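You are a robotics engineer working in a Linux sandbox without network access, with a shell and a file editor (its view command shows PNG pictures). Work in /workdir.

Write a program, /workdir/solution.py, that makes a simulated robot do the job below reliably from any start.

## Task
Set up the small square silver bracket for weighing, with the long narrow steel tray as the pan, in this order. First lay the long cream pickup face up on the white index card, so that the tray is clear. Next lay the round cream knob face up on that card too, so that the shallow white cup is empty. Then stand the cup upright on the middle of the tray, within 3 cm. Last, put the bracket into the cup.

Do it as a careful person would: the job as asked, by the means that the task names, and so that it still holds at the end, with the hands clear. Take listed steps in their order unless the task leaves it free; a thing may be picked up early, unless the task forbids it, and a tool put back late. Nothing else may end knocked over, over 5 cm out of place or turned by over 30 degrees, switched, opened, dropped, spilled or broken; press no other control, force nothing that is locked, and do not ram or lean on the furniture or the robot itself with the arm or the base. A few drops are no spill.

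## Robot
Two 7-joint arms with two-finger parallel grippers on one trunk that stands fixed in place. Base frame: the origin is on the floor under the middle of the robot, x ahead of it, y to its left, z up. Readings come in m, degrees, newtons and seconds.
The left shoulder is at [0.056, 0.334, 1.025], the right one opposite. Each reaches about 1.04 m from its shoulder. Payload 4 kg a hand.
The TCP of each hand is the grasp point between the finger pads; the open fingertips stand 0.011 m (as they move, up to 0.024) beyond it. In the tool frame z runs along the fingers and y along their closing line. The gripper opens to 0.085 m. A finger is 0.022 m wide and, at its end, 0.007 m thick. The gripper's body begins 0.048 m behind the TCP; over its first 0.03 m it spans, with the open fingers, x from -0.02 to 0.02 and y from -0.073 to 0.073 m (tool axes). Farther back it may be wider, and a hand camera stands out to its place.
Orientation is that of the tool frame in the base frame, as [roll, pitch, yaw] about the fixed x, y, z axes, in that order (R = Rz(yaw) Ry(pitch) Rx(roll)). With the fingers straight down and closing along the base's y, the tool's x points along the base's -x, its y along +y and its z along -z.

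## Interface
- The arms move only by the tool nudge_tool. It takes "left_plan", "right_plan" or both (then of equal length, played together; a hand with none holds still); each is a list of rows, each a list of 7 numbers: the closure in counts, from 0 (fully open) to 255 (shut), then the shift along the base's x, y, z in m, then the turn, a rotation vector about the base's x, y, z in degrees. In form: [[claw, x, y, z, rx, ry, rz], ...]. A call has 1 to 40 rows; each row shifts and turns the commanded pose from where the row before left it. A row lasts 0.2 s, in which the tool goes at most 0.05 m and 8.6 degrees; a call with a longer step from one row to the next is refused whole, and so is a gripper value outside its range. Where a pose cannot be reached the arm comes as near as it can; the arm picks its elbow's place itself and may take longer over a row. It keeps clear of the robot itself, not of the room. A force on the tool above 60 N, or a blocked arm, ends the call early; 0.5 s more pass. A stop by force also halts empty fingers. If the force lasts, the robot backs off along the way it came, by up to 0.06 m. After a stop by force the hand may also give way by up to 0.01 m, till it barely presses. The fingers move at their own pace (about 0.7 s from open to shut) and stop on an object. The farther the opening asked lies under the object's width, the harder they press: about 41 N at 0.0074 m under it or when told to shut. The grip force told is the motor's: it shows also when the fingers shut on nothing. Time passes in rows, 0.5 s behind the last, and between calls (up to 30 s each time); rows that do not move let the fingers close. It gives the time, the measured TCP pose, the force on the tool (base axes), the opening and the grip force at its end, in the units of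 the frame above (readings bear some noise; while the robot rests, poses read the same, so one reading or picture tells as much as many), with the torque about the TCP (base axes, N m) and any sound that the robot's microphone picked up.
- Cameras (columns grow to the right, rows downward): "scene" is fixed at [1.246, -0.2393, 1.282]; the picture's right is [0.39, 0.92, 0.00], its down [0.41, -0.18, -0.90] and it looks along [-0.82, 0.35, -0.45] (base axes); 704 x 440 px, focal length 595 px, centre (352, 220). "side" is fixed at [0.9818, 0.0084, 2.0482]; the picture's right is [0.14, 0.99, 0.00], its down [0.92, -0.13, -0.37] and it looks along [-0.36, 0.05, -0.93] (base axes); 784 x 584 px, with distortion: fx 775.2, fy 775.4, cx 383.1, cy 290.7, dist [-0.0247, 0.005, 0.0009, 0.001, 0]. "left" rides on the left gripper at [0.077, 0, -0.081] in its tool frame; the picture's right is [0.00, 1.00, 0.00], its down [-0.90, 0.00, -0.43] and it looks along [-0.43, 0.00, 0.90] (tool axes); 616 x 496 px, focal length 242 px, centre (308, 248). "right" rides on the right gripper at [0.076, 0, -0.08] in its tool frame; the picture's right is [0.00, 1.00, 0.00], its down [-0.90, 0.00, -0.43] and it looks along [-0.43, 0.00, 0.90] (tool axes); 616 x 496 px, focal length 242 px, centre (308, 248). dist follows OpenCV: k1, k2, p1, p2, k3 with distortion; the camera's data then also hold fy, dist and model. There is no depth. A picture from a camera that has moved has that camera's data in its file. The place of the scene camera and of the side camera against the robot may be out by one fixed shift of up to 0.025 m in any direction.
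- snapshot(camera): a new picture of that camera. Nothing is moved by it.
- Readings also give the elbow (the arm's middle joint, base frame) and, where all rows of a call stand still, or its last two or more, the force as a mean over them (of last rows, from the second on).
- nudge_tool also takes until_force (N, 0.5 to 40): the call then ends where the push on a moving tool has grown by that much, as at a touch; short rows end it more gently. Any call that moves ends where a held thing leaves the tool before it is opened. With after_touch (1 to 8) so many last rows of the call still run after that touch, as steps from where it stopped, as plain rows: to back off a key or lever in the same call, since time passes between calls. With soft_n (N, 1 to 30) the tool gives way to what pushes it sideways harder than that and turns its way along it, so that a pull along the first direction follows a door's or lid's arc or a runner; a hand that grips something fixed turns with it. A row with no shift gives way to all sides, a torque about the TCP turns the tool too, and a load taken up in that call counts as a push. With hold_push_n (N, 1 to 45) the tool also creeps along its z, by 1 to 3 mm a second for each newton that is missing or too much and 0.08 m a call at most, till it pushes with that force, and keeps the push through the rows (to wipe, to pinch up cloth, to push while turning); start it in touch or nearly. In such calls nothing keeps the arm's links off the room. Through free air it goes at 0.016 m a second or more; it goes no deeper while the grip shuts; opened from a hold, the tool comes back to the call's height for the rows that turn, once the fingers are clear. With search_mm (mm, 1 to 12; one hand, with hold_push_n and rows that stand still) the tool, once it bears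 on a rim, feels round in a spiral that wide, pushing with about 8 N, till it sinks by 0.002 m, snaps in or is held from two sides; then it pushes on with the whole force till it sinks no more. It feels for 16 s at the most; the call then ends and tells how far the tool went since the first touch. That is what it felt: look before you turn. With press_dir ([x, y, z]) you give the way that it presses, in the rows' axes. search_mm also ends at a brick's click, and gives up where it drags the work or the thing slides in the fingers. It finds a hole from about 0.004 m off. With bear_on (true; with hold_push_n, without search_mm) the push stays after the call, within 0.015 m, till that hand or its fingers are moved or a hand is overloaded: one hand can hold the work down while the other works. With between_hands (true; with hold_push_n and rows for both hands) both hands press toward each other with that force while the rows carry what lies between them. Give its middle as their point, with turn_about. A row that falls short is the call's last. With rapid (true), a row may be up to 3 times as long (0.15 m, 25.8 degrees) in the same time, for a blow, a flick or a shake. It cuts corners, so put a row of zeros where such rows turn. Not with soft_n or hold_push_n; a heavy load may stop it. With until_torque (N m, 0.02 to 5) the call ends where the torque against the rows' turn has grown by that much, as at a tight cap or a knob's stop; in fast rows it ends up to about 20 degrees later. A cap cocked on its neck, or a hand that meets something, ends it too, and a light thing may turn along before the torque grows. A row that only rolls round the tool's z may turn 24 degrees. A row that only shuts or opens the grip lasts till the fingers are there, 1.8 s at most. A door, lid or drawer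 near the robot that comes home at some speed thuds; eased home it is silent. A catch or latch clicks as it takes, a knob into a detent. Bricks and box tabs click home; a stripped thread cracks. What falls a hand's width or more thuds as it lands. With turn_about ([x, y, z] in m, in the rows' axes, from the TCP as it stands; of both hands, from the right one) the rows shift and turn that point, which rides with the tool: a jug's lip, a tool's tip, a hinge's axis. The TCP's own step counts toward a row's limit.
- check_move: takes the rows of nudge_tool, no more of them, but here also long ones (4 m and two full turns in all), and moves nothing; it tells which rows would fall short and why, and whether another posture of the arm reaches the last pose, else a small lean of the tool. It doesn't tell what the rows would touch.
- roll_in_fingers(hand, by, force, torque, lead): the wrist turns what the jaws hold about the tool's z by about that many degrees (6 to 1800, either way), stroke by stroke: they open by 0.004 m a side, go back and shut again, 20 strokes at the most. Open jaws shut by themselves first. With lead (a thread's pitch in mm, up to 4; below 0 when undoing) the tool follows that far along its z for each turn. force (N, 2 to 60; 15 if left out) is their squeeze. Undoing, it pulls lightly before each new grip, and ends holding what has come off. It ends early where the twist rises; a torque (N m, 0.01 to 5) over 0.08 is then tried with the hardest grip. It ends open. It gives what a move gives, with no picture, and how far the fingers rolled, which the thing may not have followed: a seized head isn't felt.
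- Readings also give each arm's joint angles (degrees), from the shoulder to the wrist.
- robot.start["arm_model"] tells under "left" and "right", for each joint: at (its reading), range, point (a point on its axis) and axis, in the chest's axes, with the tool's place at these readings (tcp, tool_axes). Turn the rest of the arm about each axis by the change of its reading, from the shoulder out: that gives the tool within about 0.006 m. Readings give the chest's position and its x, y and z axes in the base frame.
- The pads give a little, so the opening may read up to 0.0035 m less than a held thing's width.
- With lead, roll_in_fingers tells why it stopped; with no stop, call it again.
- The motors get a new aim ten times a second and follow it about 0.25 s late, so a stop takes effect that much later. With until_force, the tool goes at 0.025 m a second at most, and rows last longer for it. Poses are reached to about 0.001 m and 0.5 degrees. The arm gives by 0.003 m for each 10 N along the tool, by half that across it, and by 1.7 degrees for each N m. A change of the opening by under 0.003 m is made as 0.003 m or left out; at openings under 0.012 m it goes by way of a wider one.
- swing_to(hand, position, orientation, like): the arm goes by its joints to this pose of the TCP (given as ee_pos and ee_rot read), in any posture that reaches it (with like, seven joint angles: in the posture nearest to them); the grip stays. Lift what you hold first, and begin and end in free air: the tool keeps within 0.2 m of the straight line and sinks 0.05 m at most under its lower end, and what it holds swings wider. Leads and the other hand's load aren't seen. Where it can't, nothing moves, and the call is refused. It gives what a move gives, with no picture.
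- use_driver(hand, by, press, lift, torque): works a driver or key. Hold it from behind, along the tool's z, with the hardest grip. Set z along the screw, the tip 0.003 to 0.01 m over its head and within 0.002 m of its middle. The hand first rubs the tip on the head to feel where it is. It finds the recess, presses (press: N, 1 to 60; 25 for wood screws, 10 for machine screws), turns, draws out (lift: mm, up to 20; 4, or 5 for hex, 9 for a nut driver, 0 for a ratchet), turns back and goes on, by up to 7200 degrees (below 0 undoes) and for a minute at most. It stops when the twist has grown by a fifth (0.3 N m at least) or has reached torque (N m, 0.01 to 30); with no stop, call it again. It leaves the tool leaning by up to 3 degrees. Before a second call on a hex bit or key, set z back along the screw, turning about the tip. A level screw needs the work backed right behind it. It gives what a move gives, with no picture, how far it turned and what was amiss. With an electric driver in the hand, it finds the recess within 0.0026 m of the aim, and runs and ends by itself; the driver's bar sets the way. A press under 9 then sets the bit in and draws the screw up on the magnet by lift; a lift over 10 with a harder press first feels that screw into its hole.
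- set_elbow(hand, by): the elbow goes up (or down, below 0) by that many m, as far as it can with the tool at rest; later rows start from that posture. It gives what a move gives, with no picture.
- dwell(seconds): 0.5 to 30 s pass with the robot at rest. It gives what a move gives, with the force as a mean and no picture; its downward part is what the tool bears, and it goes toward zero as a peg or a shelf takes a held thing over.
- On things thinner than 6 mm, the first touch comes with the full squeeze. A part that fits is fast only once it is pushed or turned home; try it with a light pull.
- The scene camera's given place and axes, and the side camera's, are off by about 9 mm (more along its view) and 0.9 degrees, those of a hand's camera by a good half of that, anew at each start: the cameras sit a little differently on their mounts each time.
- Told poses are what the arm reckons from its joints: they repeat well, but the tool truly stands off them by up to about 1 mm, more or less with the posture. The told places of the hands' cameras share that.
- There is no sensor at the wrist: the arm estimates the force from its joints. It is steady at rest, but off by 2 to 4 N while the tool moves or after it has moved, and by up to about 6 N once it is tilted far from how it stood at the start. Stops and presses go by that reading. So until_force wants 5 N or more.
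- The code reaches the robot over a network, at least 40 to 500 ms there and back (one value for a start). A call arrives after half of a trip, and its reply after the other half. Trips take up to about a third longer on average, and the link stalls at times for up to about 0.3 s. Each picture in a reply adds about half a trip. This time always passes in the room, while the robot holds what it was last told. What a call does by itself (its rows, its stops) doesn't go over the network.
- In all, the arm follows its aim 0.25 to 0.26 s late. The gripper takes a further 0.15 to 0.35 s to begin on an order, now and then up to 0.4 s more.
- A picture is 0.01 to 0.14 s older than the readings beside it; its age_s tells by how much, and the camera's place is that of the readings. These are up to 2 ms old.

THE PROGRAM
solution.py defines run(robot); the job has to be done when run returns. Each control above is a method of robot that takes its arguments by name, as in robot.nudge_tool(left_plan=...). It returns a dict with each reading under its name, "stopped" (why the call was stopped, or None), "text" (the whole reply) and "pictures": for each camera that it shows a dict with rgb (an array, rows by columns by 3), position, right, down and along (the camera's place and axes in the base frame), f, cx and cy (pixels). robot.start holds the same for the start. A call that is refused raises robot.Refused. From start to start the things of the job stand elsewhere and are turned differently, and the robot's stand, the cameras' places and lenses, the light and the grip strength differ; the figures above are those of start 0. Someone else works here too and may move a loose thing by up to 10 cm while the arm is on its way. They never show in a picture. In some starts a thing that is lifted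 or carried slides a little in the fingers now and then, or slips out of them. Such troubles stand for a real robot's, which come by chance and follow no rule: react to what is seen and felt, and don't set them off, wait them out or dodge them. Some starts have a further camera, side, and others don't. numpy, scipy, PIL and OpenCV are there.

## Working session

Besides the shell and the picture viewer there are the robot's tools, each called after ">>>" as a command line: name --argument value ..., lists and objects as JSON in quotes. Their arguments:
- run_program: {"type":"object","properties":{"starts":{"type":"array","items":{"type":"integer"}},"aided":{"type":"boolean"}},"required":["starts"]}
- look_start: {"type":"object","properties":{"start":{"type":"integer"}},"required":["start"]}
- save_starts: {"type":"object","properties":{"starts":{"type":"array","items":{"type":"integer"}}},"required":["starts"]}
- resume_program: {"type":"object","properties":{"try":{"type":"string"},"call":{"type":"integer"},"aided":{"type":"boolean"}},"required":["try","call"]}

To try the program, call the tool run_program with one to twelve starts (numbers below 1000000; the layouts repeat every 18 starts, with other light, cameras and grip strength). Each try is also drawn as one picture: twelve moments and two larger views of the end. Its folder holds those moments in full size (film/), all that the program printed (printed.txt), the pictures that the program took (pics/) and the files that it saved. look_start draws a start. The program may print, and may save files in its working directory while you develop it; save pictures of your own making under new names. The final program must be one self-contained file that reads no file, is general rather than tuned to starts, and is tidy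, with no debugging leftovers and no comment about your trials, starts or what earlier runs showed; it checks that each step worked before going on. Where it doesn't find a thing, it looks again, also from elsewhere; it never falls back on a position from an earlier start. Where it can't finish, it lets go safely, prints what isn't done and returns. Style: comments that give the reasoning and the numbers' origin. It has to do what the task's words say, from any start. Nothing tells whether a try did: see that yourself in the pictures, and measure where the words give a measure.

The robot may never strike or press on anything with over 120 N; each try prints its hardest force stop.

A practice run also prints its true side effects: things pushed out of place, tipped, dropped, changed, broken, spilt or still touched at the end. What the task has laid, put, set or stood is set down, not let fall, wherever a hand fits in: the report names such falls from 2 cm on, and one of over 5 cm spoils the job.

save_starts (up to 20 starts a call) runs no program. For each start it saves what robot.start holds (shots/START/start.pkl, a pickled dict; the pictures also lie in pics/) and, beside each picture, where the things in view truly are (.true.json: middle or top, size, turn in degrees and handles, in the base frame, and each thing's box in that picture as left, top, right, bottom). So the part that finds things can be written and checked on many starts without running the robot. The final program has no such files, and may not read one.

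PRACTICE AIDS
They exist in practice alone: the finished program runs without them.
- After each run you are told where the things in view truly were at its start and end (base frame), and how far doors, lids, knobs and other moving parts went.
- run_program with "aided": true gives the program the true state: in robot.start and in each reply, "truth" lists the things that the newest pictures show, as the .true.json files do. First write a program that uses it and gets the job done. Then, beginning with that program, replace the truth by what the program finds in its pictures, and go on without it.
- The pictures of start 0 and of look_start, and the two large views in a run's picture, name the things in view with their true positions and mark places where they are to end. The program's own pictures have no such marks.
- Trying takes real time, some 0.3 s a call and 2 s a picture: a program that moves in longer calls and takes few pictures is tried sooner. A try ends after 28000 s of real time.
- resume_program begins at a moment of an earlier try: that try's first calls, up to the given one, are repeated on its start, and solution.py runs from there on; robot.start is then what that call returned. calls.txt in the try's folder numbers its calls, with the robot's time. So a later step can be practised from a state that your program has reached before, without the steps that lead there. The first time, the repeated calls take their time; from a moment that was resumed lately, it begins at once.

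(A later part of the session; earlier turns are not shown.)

>>> run_program --starts '[7002,7003,7004,7005,7006,7007,7028,7029,7037,7046,7061,7068]' --aided false

```text
start 7002: the program ran to its end; ended at 295 s after 130 calls; force stops 0; side effects: none; picture: runs/053_start7002/film.png
truly, at the start (base frame, m): cream spare pickup middle [0.662, 0.049, 0.811], turned -67.0 degrees; white index card middle [0.655, -0.19, 0.8], turned -90.0 degrees; control knob middle [0.675, 0.33, 0.81], turned -90.0 degrees; white parts cup middle [0.675, 0.33, 0.815], turned -90.0 degrees; steel iron tray top [0.655, 0.08, 0.804], turned -90.0 degrees; jack bracket middle [0.732, 0.106, 0.802], turned -177.0 degrees; steel iron tray middle [0.655, 0.08, 0.806], turned -90.0 degrees; nine volt battery middle [0.755, -0.172, 0.808], turned -90.0 degrees
truly, at the end (base frame, m): cream spare pickup middle [0.642, -0.181, 0.808], turned -90.0 degrees; white index card middle [0.655, -0.19, 0.8], turned -90.0 degrees; control knob middle [0.673, -0.165, 0.806], turned -98.0 degrees; white parts cup middle [0.655, 0.078, 0.827], turned -92.0 degrees; steel iron tray top [0.655, 0.08, 0.804], turned -90.0 degrees; jack bracket middle [0.656, 0.079, 0.818], turned 157.0 degrees
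truly, parts that move: third tuning peg turns from 0 (shut) to 360 (open) degrees: 0 at the start, 0 to 0 on the way, 0 at the end; second tuning peg turns from 0 (shut) to 360 (open) degrees: 0 at the start, 0 to 0 on the way, 0 at the end; third string post turns from 0 (shut) to 360 (open) degrees: 0 at the start, 0 to 0 on the way, 0 at the end; second string post turns from 0 (shut) to 360 (open) degrees: 0 at the start, 0 to 0 on the way, 0 at the end; first tuning peg turns from 0 (shut) to 360 (open) degrees: 0 at the start, 0 to 0 on the way, 0 at the end; ink pad lid turns from 0 (shut) to 115 (open) degrees: -0 at the start, -0 to -0 on the way, -0 at the end; first string post turns from 0 (shut) to 360 (open) degrees: 0 at the start, 0 to 0 on the way, 0 at the end; sixth string post turns from 0 (shut) to 360 (open) degrees: -0 at the start, -0 to -0 on the way, -0 at the end
Looking again: the bracket is not seen where it was
All four steps are done.

start 7003: the program ran to its end; ended at 657 s after 316 calls; force stops 0; side effects: none; picture: runs/053_start7003/film.png
truly, at the start (base frame, m): cream spare pickup middle [0.656, 0.128, 0.811], turned 91.0 degrees; white index card middle [0.655, -0.24, 0.8], turned -90.0 degrees; control knob middle [0.675, 0.28, 0.81], turned -90.0 degrees; white parts cup middle [0.675, 0.28, 0.815], turned -90.0 degrees; steel iron tray top [0.655, 0.03, 0.804], turned -90.0 degrees; jack bracket middle [0.764, 0.069, 0.802], turned -128.0 degrees; steel iron tray middle [0.655, 0.03, 0.806], turned -90.0 degrees; nine volt battery middle [0.755, -0.222, 0.808], turned -90.0 degrees
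truly, at the end (base frame, m): cream spare pickup middle [0.672, -0.233, 0.808], turned 90.0 degrees; white index card middle [0.655, -0.24, 0.8], turned -90.0 degrees; control knob middle [0.636, -0.204, 0.806], turned -113.0 degrees; white parts cup middle [0.656, 0.033, 0.827], turned -62.0 degrees; steel iron tray top [0.655, 0.03, 0.804], turned -90.0 degrees; jack bracket middle [0.656, 0.033, 0.818], turned 64.0 degrees; nine volt battery middle [0.755, -0.222, 0.808], turned -90.0 degrees
truly, parts that move: third tuning peg turns from 0 (shut) to 360 (open) degrees: 0 at the start, 0 to 0 on the way, 0 at the end; second tuning peg turns from 0 (shut) to 360 (open) degrees: 0 at the start, 0 to 0 on the way, 0 at the end; third string post turns from 0 (shut) to 360 (open) degrees: 0 at the start, 0 to 0 on the way, 0 at the end; second string post turns from 0 (shut) to 360 (open) degrees: 0 at the start, 0 to 0 on the way, 0 at the end; first tuning peg turns from 0 (shut) to 360 (open) degrees: 0 at the start, 0 to 0 on the way, 0 at the end; first string post turns from 0 (shut) to 360 (open) degrees: 0 at the start, 0 to 0 on the way, 0 at the end; fourth string post turns from 0 (shut) to 360 (open) degrees: -0 at the start, -0 to -0 on the way, -0 at the end; fifth string post turns from 0 (shut) to 360 (open) degrees: -0 at the start, -0 to -0 on the way, -0 at the end
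Looking again: stopped in row 7 (right hand): the held thing left the tool; the commanded pose is now the measured one
Looking again: the pickup has been moved
Looking again: stopped in row 10 (left hand): the held thing left the tool; the commanded pose is now the measured one
Looking again: the bracket has not been found
All four steps are done.

start 7004: the program ran to its end; ended at 308 s after 135 calls; force stops 0; side effects: none; picture: runs/053_start7004/film.png
truly, at the start (base frame, m): cream spare pickup middle [0.655, -0.1, 0.811], turned -90.0 degrees; white index card middle [0.655, -0.29, 0.8], turned -90.0 degrees; control knob middle [0.675, 0.23, 0.81], turned -90.0 degrees; white parts cup middle [0.675, 0.23, 0.815], turned -90.0 degrees; steel iron tray top [0.655, -0.02, 0.804], turned -90.0 degrees; jack bracket middle [0.76, -0.197, 0.802], turned -7.0 degrees; steel iron tray middle [0.655, -0.02, 0.806], turned -90.0 degrees; nine volt battery middle [0.755, -0.272, 0.808], turned -90.0 degrees
truly, at the end (base frame, m): cream spare pickup middle [0.669, -0.283, 0.808], turned -90.0 degrees; white index card middle [0.655, -0.29, 0.8], turned -90.0 degrees; control knob middle [0.636, -0.302, 0.806], turned -130.0 degrees; white parts cup middle [0.655, -0.016, 0.827], turned -79.0 degrees; steel iron tray top [0.655, -0.02, 0.804], turned -90.0 degrees; jack bracket middle [0.653, -0.016, 0.818], turned -62.0 degrees; nine volt battery middle [0.755, -0.272, 0.808], turned -90.0 degrees
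truly, parts that move: third tuning peg turns from 0 (shut) to 360 (open) degrees: 0 at the start, 0 to 0 on the way, 0 at the end; second tuning peg turns from 0 (shut) to 360 (open) degrees: 0 at the start, 0 to 0 on the way, 0 at the end; first tuning peg turns from 0 (shut) to 360 (open) degrees: 0 at the start, 0 to 0 on the way, 0 at the end; second string post turns from 0 (shut) to 360 (open) degrees: 0 at the start, 0 to 0 on the way, 0 at the end; first string post turns from 0 (shut) to 360 (open) degrees: 0 at the start, 0 to 0 on the way, 0 at the end; third string post turns from 0 (shut) to 360 (open) degrees: 0 at the start, 0 to 0 on the way, 0 at the end; ink pad lid turns from 0 (shut) to 115 (open) degrees: -0 at the start, -0 to -0 on the way, -0 at the end
Looking again: the pickup has been moved
All four steps are done.

start 7005: the program ran to its end; ended at 273 s after 111 calls; force stops 0; side effects: none; picture: runs/053_start7005/film.png
truly, at the start (base frame, m): cream spare pickup middle [0.558, 0.066, 0.811], turned -108.0 degrees; white index card middle [0.555, -0.24, 0.8], turned -90.0 degrees; control knob middle [0.575, 0.28, 0.81], turned -90.0 degrees; white parts cup middle [0.575, 0.28, 0.815], turned -90.0 degrees; steel iron tray top [0.555, 0.03, 0.804], turned -90.0 degrees; jack bracket middle [0.676, -0.15, 0.802], turned 79.0 degrees; steel iron tray middle [0.555, 0.03, 0.806], turned -90.0 degrees; nine volt battery middle [0.655, -0.222, 0.808], turned -90.0 degrees
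truly, at the end (base frame, m): cream spare pickup middle [0.57, -0.231, 0.808], turned -90.0 degrees; white index card middle [0.555, -0.24, 0.8], turned -90.0 degrees; control knob middle [0.535, -0.203, 0.806], turned -102.0 degrees; white parts cup middle [0.556, 0.026, 0.827], turned -85.0 degrees; steel iron tray top [0.555, 0.03, 0.804], turned -90.0 degrees; jack bracket middle [0.556, 0.025, 0.818], turned 126.0 degrees; nine volt battery middle [0.655, -0.222, 0.808], turned -90.0 degrees; rubber stamp middle [0.8, -0.46, 0.839], turned -90.0 degrees; ink pad lid middle [0.785, -0.565, 0.814], turned to -0.0 degrees (shut 0.0, open 115.0); black ink pad middle [0.787, -0.565, 0.806], turned -90.0 degrees; first tuning peg middle [0.849, 0.385, 0.833], turned to 0.0 degrees (shut 0.0, open 360.0); second tuning peg middle [0.849, 0.351, 0.833], turned to 0.0 degrees (shut 0.0, open 360.0)
truly, parts that move: third tuning peg turns from 0 (shut) to 360 (open) degrees: 0 at the start, 0 to 0 on the way, 0 at the end; second tuning peg turns from 0 (shut) to 360 (open) degrees: 0 at the start, 0 to 0 on the way, 0 at the end; first tuning peg turns from 0 (shut) to 360 (open) degrees: 0 at the start, 0 to 0 on the way, 0 at the end; third string post turns from 0 (shut) to 360 (open) degrees: 0 at the start, 0 to 0 on the way, 0 at the end; second string post turns from 0 (shut) to 360 (open) degrees: 0 at the start, 0 to 0 on the way, 0 at the end; first string post turns from 0 (shut) to 360 (open) degrees: 0 at the start, 0 to 0 on the way, 0 at the end; sixth string post turns from 0 (shut) to 360 (open) degrees: -0 at the start, -0 to -0 on the way, -0 at the end; fifth string post turns from 0 (shut) to 360 (open) degrees: -0 at the start, -0 to -0 on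 the way, -0 at the end
All four steps are done.

start 7006: the program ran to its end; ended at 382 s after 177 calls; force stops 0; side effects: none; picture: runs/053_start7006/film.png
truly, at the start (base frame, m): cream spare pickup middle [0.605, 0.067, 0.811], turned 117.0 degrees; white index card middle [0.605, -0.19, 0.8], turned -90.0 degrees; control knob middle [0.625, 0.33, 0.81], turned -90.0 degrees; white parts cup middle [0.625, 0.33, 0.815], turned -90.0 degrees; steel iron tray top [0.605, 0.08, 0.804], turned -90.0 degrees; jack bracket middle [0.65, -0.29, 0.802], turned -114.0 degrees; steel iron tray middle [0.605, 0.08, 0.806], turned -90.0 degrees; nine volt battery middle [0.705, -0.172, 0.808], turned -90.0 degrees
truly, at the end (base frame, m): cream spare pickup middle [0.619, -0.181, 0.808], turned 90.0 degrees; white index card middle [0.605, -0.19, 0.8], turned -90.0 degrees; control knob middle [0.588, -0.15, 0.806], turned -80.0 degrees; white parts cup middle [0.605, 0.077, 0.827], turned -81.0 degrees; steel iron tray top [0.605, 0.08, 0.804], turned -90.0 degrees; jack bracket middle [0.605, 0.076, 0.818], turned -53.0 degrees; nine volt battery middle [0.705, -0.172, 0.808], turned -90.0 degrees; rubber stamp middle [0.85, -0.41, 0.839], turned -90.0 degrees
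truly, parts that move: third tuning peg turns from 0 (shut) to 360 (open) degrees: 0 at the start, 0 to 0 on the way, 0 at the end; second tuning peg turns from 0 (shut) to 360 (open) degrees: 0 at the start, 0 to 0 on the way, 0 at the end; first tuning peg turns from 0 (shut) to 360 (open) degrees: 0 at the start, 0 to 0 on the way, 0 at the end; third string post turns from 0 (shut) to 360 (open) degrees: 0 at the start, 0 to 0 on the way, 0 at the end; second string post turns from 0 (shut) to 360 (open) degrees: 0 at the start, 0 to 0 on the way, 0 at the end; ink pad lid turns from 0 (shut) to 115 (open) degrees: -0 at the start, -0 to -0 on the way, -0 at the end; fourth tuning peg turns from 0 (shut) to 360 (open) degrees: -0 at the start, -0 to -0 on the way, -0 at the end; fifth tuning peg turns from 0 (shut) to 360 (open) degrees: -0 at the start, -0 to -0 on the way, -0 at the end
Looking again: stopped in row 7 (right hand): the held thing left the tool; the commanded pose is now the measured one
Looking again: stopped in row 22 (left hand): the held thing left the tool; the commanded pose is now the measured one
All four steps are done.

start 7007: the program ran to its end; ended at 301 s after 139 calls; force stops 0; side effects: none; picture: runs/053_start7007/film.png
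truly, at the start (base frame, m): cream spare pickup middle [0.697, 0.094, 0.811], turned -73.0 degrees; white index card middle [0.705, -0.14, 0.8], turned -90.0 degrees; control knob middle [0.725, 0.38, 0.81], turned -90.0 degrees; white parts cup middle [0.725, 0.38, 0.815], turned -90.0 degrees; steel iron tray top [0.705, 0.13, 0.804], turned -90.0 degrees; jack bracket middle [0.739, -0.244, 0.802], turned -35.0 degrees; steel iron tray middle [0.705, 0.13, 0.806], turned -90.0 degrees; nine volt battery middle [0.805, -0.122, 0.808], turned -90.0 degrees
truly, at the end (base frame, m): cream spare pickup middle [0.692, -0.134, 0.808], turned -79.0 degrees; white index card middle [0.705, -0.14, 0.8], turned -90.0 degrees; control knob middle [0.725, -0.106, 0.806], turned -98.0 degrees; white parts cup middle [0.705, 0.131, 0.827], turned -93.0 degrees; steel iron tray top [0.705, 0.13, 0.804], turned -90.0 degrees; jack bracket middle [0.705, 0.13, 0.818], turned -54.0 degrees
truly, parts that move: ink pad lid turns from 0 (shut) to 115 (open) degrees: -0 at the start, -0 to -0 on the way, -0 at the end; third tuning peg turns from 0 (shut) to 360 (open) degrees: 0 at the start, 0 to 0 on the way, 0 at the end; second tuning peg turns from 0 (shut) to 360 (open) degrees: 0 at the start, 0 to 0 on the way, 0 at the end; first tuning peg turns from 0 (shut) to 360 (open) degrees: 0 at the start, 0 to 0 on the way, 0 at the end; third string post turns from 0 (shut) to 360 (open) degrees: 0 at the start, 0 to 0 on the way, 0 at the end; second string post turns from 0 (shut) to 360 (open) degrees: 0 at the start, 0 to 0 on the way, 0 at the end; first string post turns from 0 (shut) to 360 (open) degrees: 0 at the start, 0 to 0 on the way, 0 at the end
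Looking again: stopped in row 6 (right hand): the held thing left the tool; the commanded pose is now the measured one
All four steps are done.

start 7028: the program ran to its end; ended at 254 s after 111 calls; force stops 0; side effects: none; picture: runs/053_start7028/film.png
truly, at the start (base frame, m): cream spare pickup middle [0.755, 0.0, 0.811], turned -90.0 degrees; white index card middle [0.755, -0.19, 0.8], turned -90.0 degrees; control knob middle [0.775, 0.33, 0.81], turned -90.0 degrees; white parts cup middle [0.775, 0.33, 0.815], turned -90.0 degrees; steel iron tray top [0.755, 0.08, 0.804], turned -90.0 degrees; jack bracket middle [0.858, 0.135, 0.802], turned -42.0 degrees
truly, at the end (base frame, m): cream spare pickup middle [0.77, -0.198, 0.808], turned -90.0 degrees; white index card middle [0.755, -0.19, 0.8], turned -90.0 degrees; control knob middle [0.739, -0.156, 0.806], turned -126.0 degrees; white parts cup middle [0.756, 0.082, 0.827], turned -88.0 degrees; steel iron tray top [0.755, 0.08, 0.804], turned -90.0 degrees; jack bracket middle [0.753, 0.082, 0.818], turned -19.0 degrees
truly, parts that move: ink pad lid turns from 0 (shut) to 115 (open) degrees: -0 at the start, -0 to -0 on the way, -0 at the end
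All four steps are done.

start 7029: the program ran to its end; ended at 265 s after 116 calls; force stops 0; side effects: none; picture: runs/053_start7029/film.png
truly, at the start (base frame, m): cream spare pickup middle [0.702, -0.056, 0.811], turned -115.0 degrees; white index card middle [0.705, -0.24, 0.8], turned -90.0 degrees; control knob middle [0.725, 0.28, 0.81], turned -90.0 degrees; white parts cup middle [0.725, 0.28, 0.815], turned -90.0 degrees; steel iron tray top [0.705, 0.03, 0.804], turned -90.0 degrees; jack bracket middle [0.789, -0.335, 0.802], turned -93.0 degrees; steel iron tray middle [0.705, 0.03, 0.806], turned -90.0 degrees
truly, at the end (base frame, m): cream spare pickup middle [0.719, -0.232, 0.808], turned -90.0 degrees; white index card middle [0.705, -0.24, 0.8], turned -90.0 degrees; control knob middle [0.688, -0.205, 0.806], turned -110.0 degrees; white parts cup middle [0.706, 0.031, 0.827], turned -85.0 degrees; steel iron tray top [0.705, 0.03, 0.804], turned -90.0 degrees; jack bracket middle [0.711, 0.012, 0.818], turned 104.0 degrees
truly, parts that move: third tuning peg turns from 0 (shut) to 360 (open) degrees: 0 at the start, 0 to 0 on the way, 0 at the end; second tuning peg turns from 0 (shut) to 360 (open) degrees: 0 at the start, 0 to 0 on the way, 0 at the end; third string post turns from 0 (shut) to 360 (open) degrees: 0 at the start, 0 to 0 on the way, 0 at the end; second string post turns from 0 (shut) to 360 (open) degrees: 0 at the start, 0 to 0 on the way, 0 at the end; first tuning peg turns from 0 (shut) to 360 (open) degrees: 0 at the start, 0 to 0 on the way, 0 at the end; first string post turns from 0 (shut) to 360 (open) degrees: 0 at the start, 0 to 0 on the way, 0 at the end; fourth string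 post turns from 0 (shut) to 360 (open) degrees: -0 at the start, -0 to -0 on the way, -0 at the end; fifth string post turns from 0 (shut) to 360 (open) degrees: -0 at the start, -0 to -0 on the way, -0 at the end
Looking again: stopped in row 24 (right hand): the held thing left the tool; the commanded pose is now the measured one
All four steps are done.

start 7037: the program ran to its end; ended at 250 s after 107 calls; force stops 0; side effects: none; picture: runs/053_start7037/film.png
truly, at the start (base frame, m): cream spare pickup middle [0.713, 0.229, 0.811], turned 84.0 degrees; white index card middle [0.705, -0.14, 0.8], turned -90.0 degrees; control knob middle [0.725, 0.38, 0.81], turned -90.0 degrees; white parts cup middle [0.725, 0.38, 0.815], turned -90.0 degrees; steel iron tray top [0.705, 0.13, 0.804], turned -90.0 degrees; jack bracket middle [0.643, -0.07, 0.802], turned -40.0 degrees; steel iron tray middle [0.705, 0.13, 0.806], turned -90.0 degrees
truly, at the end (base frame, m): cream spare pickup middle [0.692, -0.134, 0.808], turned 94.0 degrees; white index card middle [0.705, -0.14, 0.8], turned -90.0 degrees; control knob middle [0.726, -0.117, 0.806], turned -99.0 degrees; white parts cup middle [0.705, 0.134, 0.827], turned -93.0 degrees; steel iron tray top [0.705, 0.13, 0.804], turned -90.0 degrees; jack bracket middle [0.703, 0.133, 0.818], turned -54.0 degrees
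truly, parts that move: ink pad lid turns from 0 (shut) to 115 (open) degrees: -0 at the start, -0 to -0 on the way, -0 at the end; third tuning peg turns from 0 (shut) to 360 (open) degrees: 0 at the start, 0 to 0 on the way, 0 at the end; third string post turns from 0 (shut) to 360 (open) degrees: 0 at the start, 0 to 0 on the way, 0 at the end; second tuning peg turns from 0 (shut) to 360 (open) degrees: 0 at the start, 0 to 0 on the way, 0 at the end; first tuning peg turns from 0 (shut) to 360 (open) degrees: 0 at the start, 0 to 0 on the way, 0 at the end; second string post turns from 0 (shut) to 360 (open) degrees: 0 at the start, 0 to 0 on the way, 0 at the end; fifth string post turns from 0 (shut) to 360 (open) degrees: -0 at the start, -0 to -0 on the way, -0 at the end; sixth string post turns from 0 (shut) to 360 (open) degrees: -0 at the start, -0 to -0 on the way, -0 at the end
All four steps are done.

start 7046: the program ran to its end; ended at 256 s after 112 calls; force stops 0; side effects: none; picture: runs/053_start7046/film.png
truly, at the start (base frame, m): cream spare pickup middle [0.755, 0.0, 0.811], turned -90.0 degrees; white index card middle [0.755, -0.19, 0.8], turned -90.0 degrees; control knob middle [0.775, 0.33, 0.81], turned -90.0 degrees; white parts cup middle [0.775, 0.33, 0.815], turned -90.0 degrees; steel iron tray top [0.755, 0.08, 0.804], turned -90.0 degrees; jack bracket middle [0.858, 0.135, 0.802], turned -42.0 degrees
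truly, at the end (base frame, m): cream spare pickup middle [0.77, -0.197, 0.808], turned -91.0 degrees; white index card middle [0.755, -0.19, 0.8], turned -90.0 degrees; control knob middle [0.739, -0.153, 0.806], turned -126.0 degrees; white parts cup middle [0.758, 0.083, 0.827], turned -88.0 degrees; steel iron tray top [0.755, 0.08, 0.804], turned -90.0 degrees; jack bracket middle [0.758, 0.084, 0.818], turned -19.0 degrees
truly, parts that move: third tuning peg turns from 0 (shut) to 360 (open) degrees: 0 at the start, 0 to 0 on the way, 0 at the end; first tuning peg turns from 0 (shut) to 360 (open) degrees: 0 at the start, 0 to 0 on the way, 0 at the end; second tuning peg turns from 0 (shut) to 360 (open) degrees: 0 at the start, 0 to 0 on the way, 0 at the end; first string post turns from 0 (shut) to 360 (open) degrees: 0 at the start, 0 to 0 on the way, 0 at the end; second string post turns from 0 (shut) to 360 (open) degrees: 0 at the start, 0 to 0 on the way, 0 at the end; third string post turns from 0 (shut) to 360 (open) degrees: 0 at the start, 0 to 0 on the way, 0 at the end; ink pad lid turns from 0 (shut) to 115 (open) degrees: -0 at the start, -0 to -0 on the way, -0 at the end
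All four steps are done.

start 7061: the program ran to its end; ended at 266 s after 112 calls; force stops 0; side effects: none; picture: runs/053_start7061/film.png
truly, at the start (base frame, m): cream spare pickup middle [0.697, 0.094, 0.811], turned -73.0 degrees; white index card middle [0.705, -0.14, 0.8], turned -90.0 degrees; control knob middle [0.725, 0.38, 0.81], turned -90.0 degrees; white parts cup middle [0.725, 0.38, 0.815], turned -90.0 degrees; steel iron tray top [0.705, 0.13, 0.804], turned -90.0 degrees; jack bracket middle [0.739, -0.244, 0.802], turned -35.0 degrees; steel iron tray middle [0.705, 0.13, 0.806], turned -90.0 degrees
truly, at the end (base frame, m): cream spare pickup middle [0.722, -0.149, 0.808], turned -90.0 degrees; white index card middle [0.705, -0.14, 0.8], turned -90.0 degrees; control knob middle [0.686, -0.121, 0.806], turned -115.0 degrees; white parts cup middle [0.704, 0.13, 0.827], turned -94.0 degrees; steel iron tray top [0.705, 0.13, 0.804], turned -90.0 degrees; jack bracket middle [0.703, 0.129, 0.818], turned -54.0 degrees
truly, parts that move: ink pad lid turns from 0 (shut) to 115 (open) degrees: -0 at the start, -0 to -0 on the way, -0 at the end; third tuning peg turns from 0 (shut) to 360 (open) degrees: 0 at the start, 0 to 0 on the way, 0 at the end; second tuning peg turns from 0 (shut) to 360 (open) degrees: 0 at the start, 0 to 0 on the way, 0 at the end
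All four steps are done.

start 7068: the program ran to its end; ended at 315 s after 140 calls; force stops 0; side effects: none; picture: runs/053_start7068/film.png
truly, at the start (base frame, m): cream spare pickup middle [0.602, -0.129, 0.811], turned 118.0 degrees; white index card middle [0.605, -0.34, 0.8], turned -90.0 degrees; control knob middle [0.625, 0.18, 0.81], turned -90.0 degrees; white parts cup middle [0.625, 0.18, 0.815], turned -90.0 degrees; steel iron tray top [0.605, -0.07, 0.804], turned -90.0 degrees; jack bracket middle [0.693, -0.178, 0.802], turned 53.0 degrees; steel iron tray middle [0.605, -0.07, 0.806], turned -90.0 degrees
truly, at the end (base frame, m): cream spare pickup middle [0.62, -0.348, 0.808], turned -90.0 degrees; white index card middle [0.605, -0.34, 0.8], turned -90.0 degrees; control knob middle [0.585, -0.339, 0.806], turned -134.0 degrees; white parts cup middle [0.609, -0.067, 0.827], turned -73.0 degrees; steel iron tray top [0.605, -0.07, 0.804], turned -90.0 degrees; jack bracket middle [0.609, -0.067, 0.818], turned 116.0 degrees; nine volt battery middle [0.705, -0.322, 0.808], turned -90.0 degrees
truly, parts that move: third tuning peg turns from 0 (shut) to 360 (open) degrees: 0 at the start, 0 to 0 on the way, 0 at the end; second tuning peg turns from 0 (shut) to 360 (open) degrees: 0 at the start, 0 to 0 on the way, 0 at the end; first tuning peg turns from 0 (shut) to 360 (open) degrees: 0 at the start, 0 to 0 on the way, 0 at the end; fifth string post turns from 0 (shut) to 360 (open) degrees: -0 at the start, -0 to -0 on the way, -0 at the end; third string post turns from 0 (shut) to 360 (open) degrees: 0 at the start, 0 to 0 on the way, 0 at the end; second string post turns from 0 (shut) to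 360 (open) degrees: 0 at the start, 0 to 0 on the way, 0 at the end; first string post turns from 0 (shut) to 360 (open) degrees: 0 at the start, 0 to 0 on the way, 0 at the end; sixth string post turns from 0 (shut) to 360 (open) degrees: -0 at the start, -0 to -0 on the way, -0 at the end
Looking again: the bracket has been moved
All four steps are done.
```

View /workdir/runs/053_start7003/film.png

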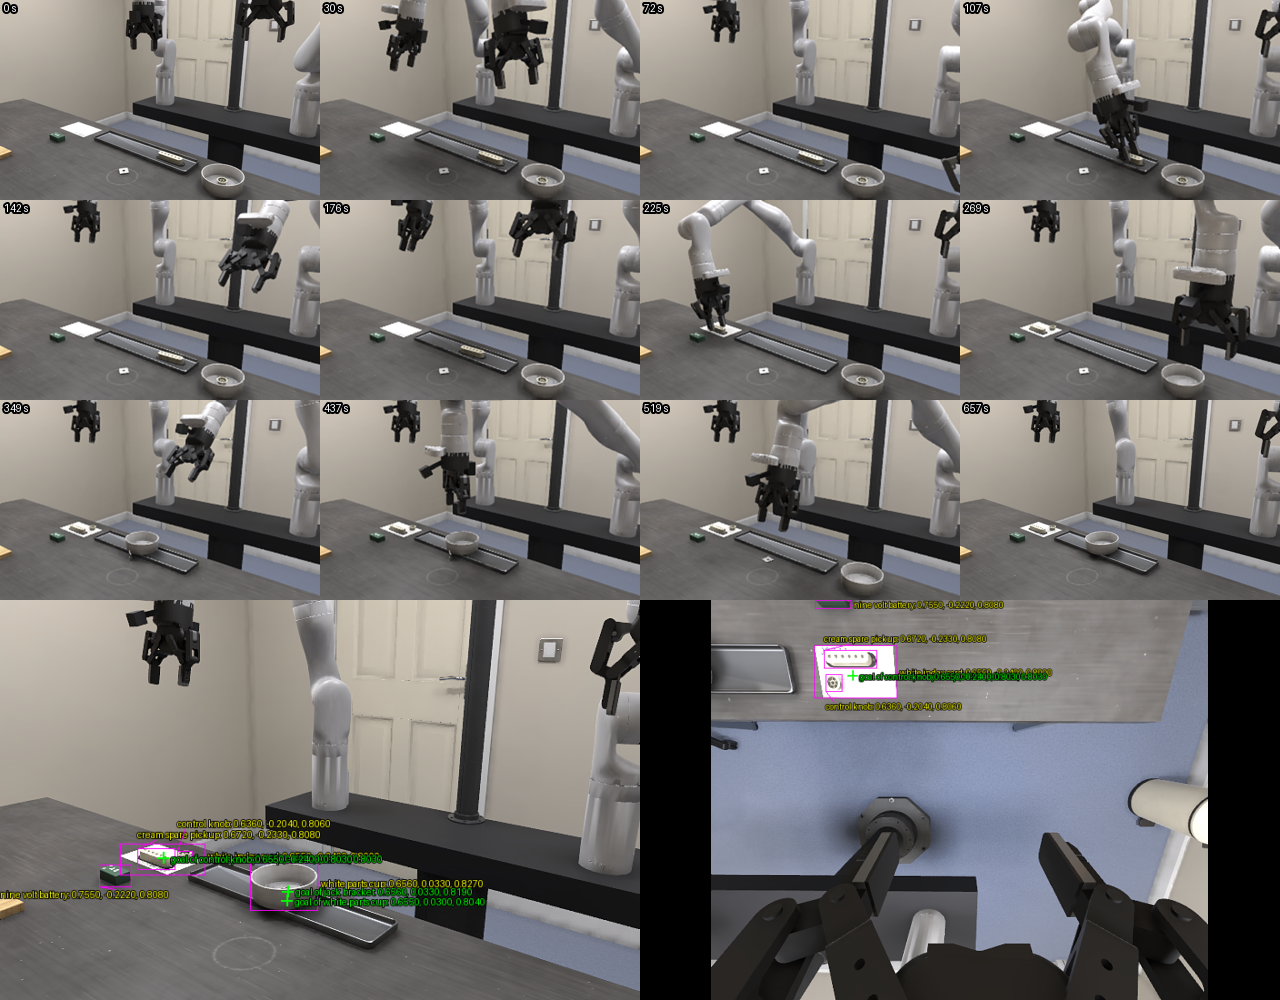

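View /workdir/runs/053_start7029/film.png

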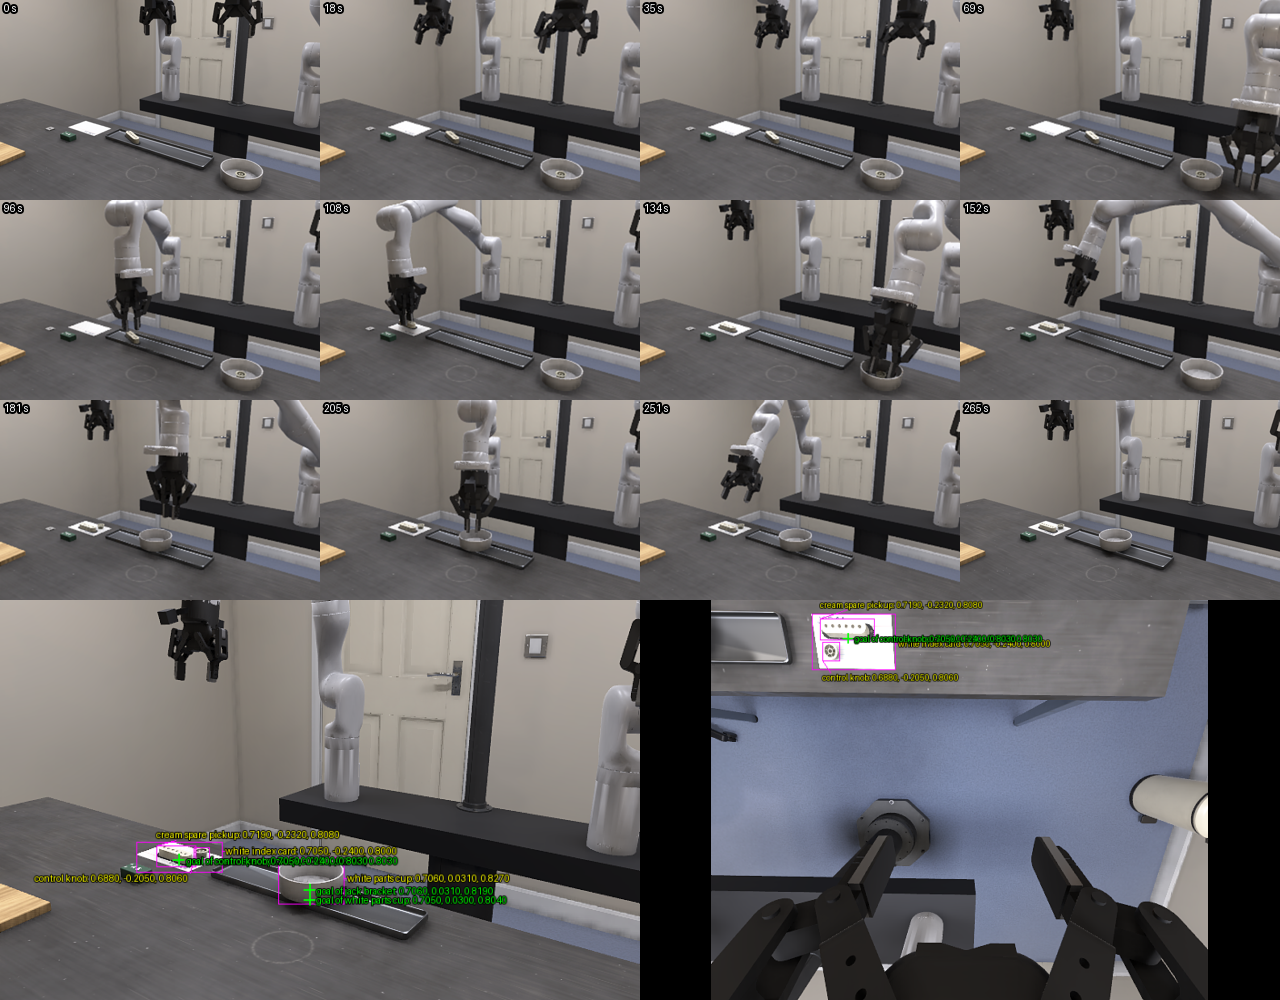

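```bash
cd /workdir; ls runs/053_start7003/pics | grep png | tr '\n' ' '; cat runs/053_start7003/printed.txt
```

```text
000_left.png 000_right.png 000_scene.png 000_side.png 008_left.png 009_right.png 012_left.png 013_right.png 015_left.png 016_right.png 019_left.png 020_right.png 022_left.png 023_right.png 026_left.png 027_right.png 043_right.png 047_right.png 064_left.png 065_right.png 067_left.png 068_right.png 072_left.png 074_left.png 076_left.png 080_right.png 083_right.png 092_left.png 093_right.png 095_left.png 096_right.png 100_left.png 102_left.png 104_left.png 108_right.png 111_right.png 116_right.png 122_right.png 125_left.png 129_left.png 134_left.png 139_left.png 142_left.png 145_left.png 150_left.png 155_left.png 157_left.png 161_left.png 176_left.png 177_right.png 179_left.png 180_right.png 184_left.png 186_left.png 188_left.png 190_left.png 192_left.png 194_left.png 196_left.png 199_left.png 201_left.png 204_right.png 206_right.png 208_right.png 210_right.png 213_right.png 215_right.png 217_left.png 218_right.png 220_left.png 221_right.png 223_left.png 224_right.png 226_left.png 227_right.png 230_left.png 231_right.png 233_left.png 234_right.png 236_left.png 237_right.png 239_left.png 240_right.png 242_left.png 243_right.png 247_left.png 250_left.png 259_left.png 266_left.png 267_right.png 269_left.png 270_right.png 274_right.png 276_right.png 278_right.png 280_right.png 282_right.png 284_right.png 288_left.png 291_left.png 300_left.png 302_left.png 306_left.png 310_left.png 315_left.png 317_left.png 321_left.png 326_left.png 331_left.png 333_left.png 334_right.png 336_left.png 337_right.png 341_left.png 344_right.png 346_right.png 348_right.png 350_right.png 352_right.png 354_right.png Looking again: stopped in row 7 (right hand): the held thing left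 the tool; the commanded pose is now the measured one
Looking again: the pickup has been moved
Looking again: stopped in row 10 (left hand): the held thing left the tool; the commanded pose is now the measured one
Looking again: the bracket has not been found
All four steps are done.
```

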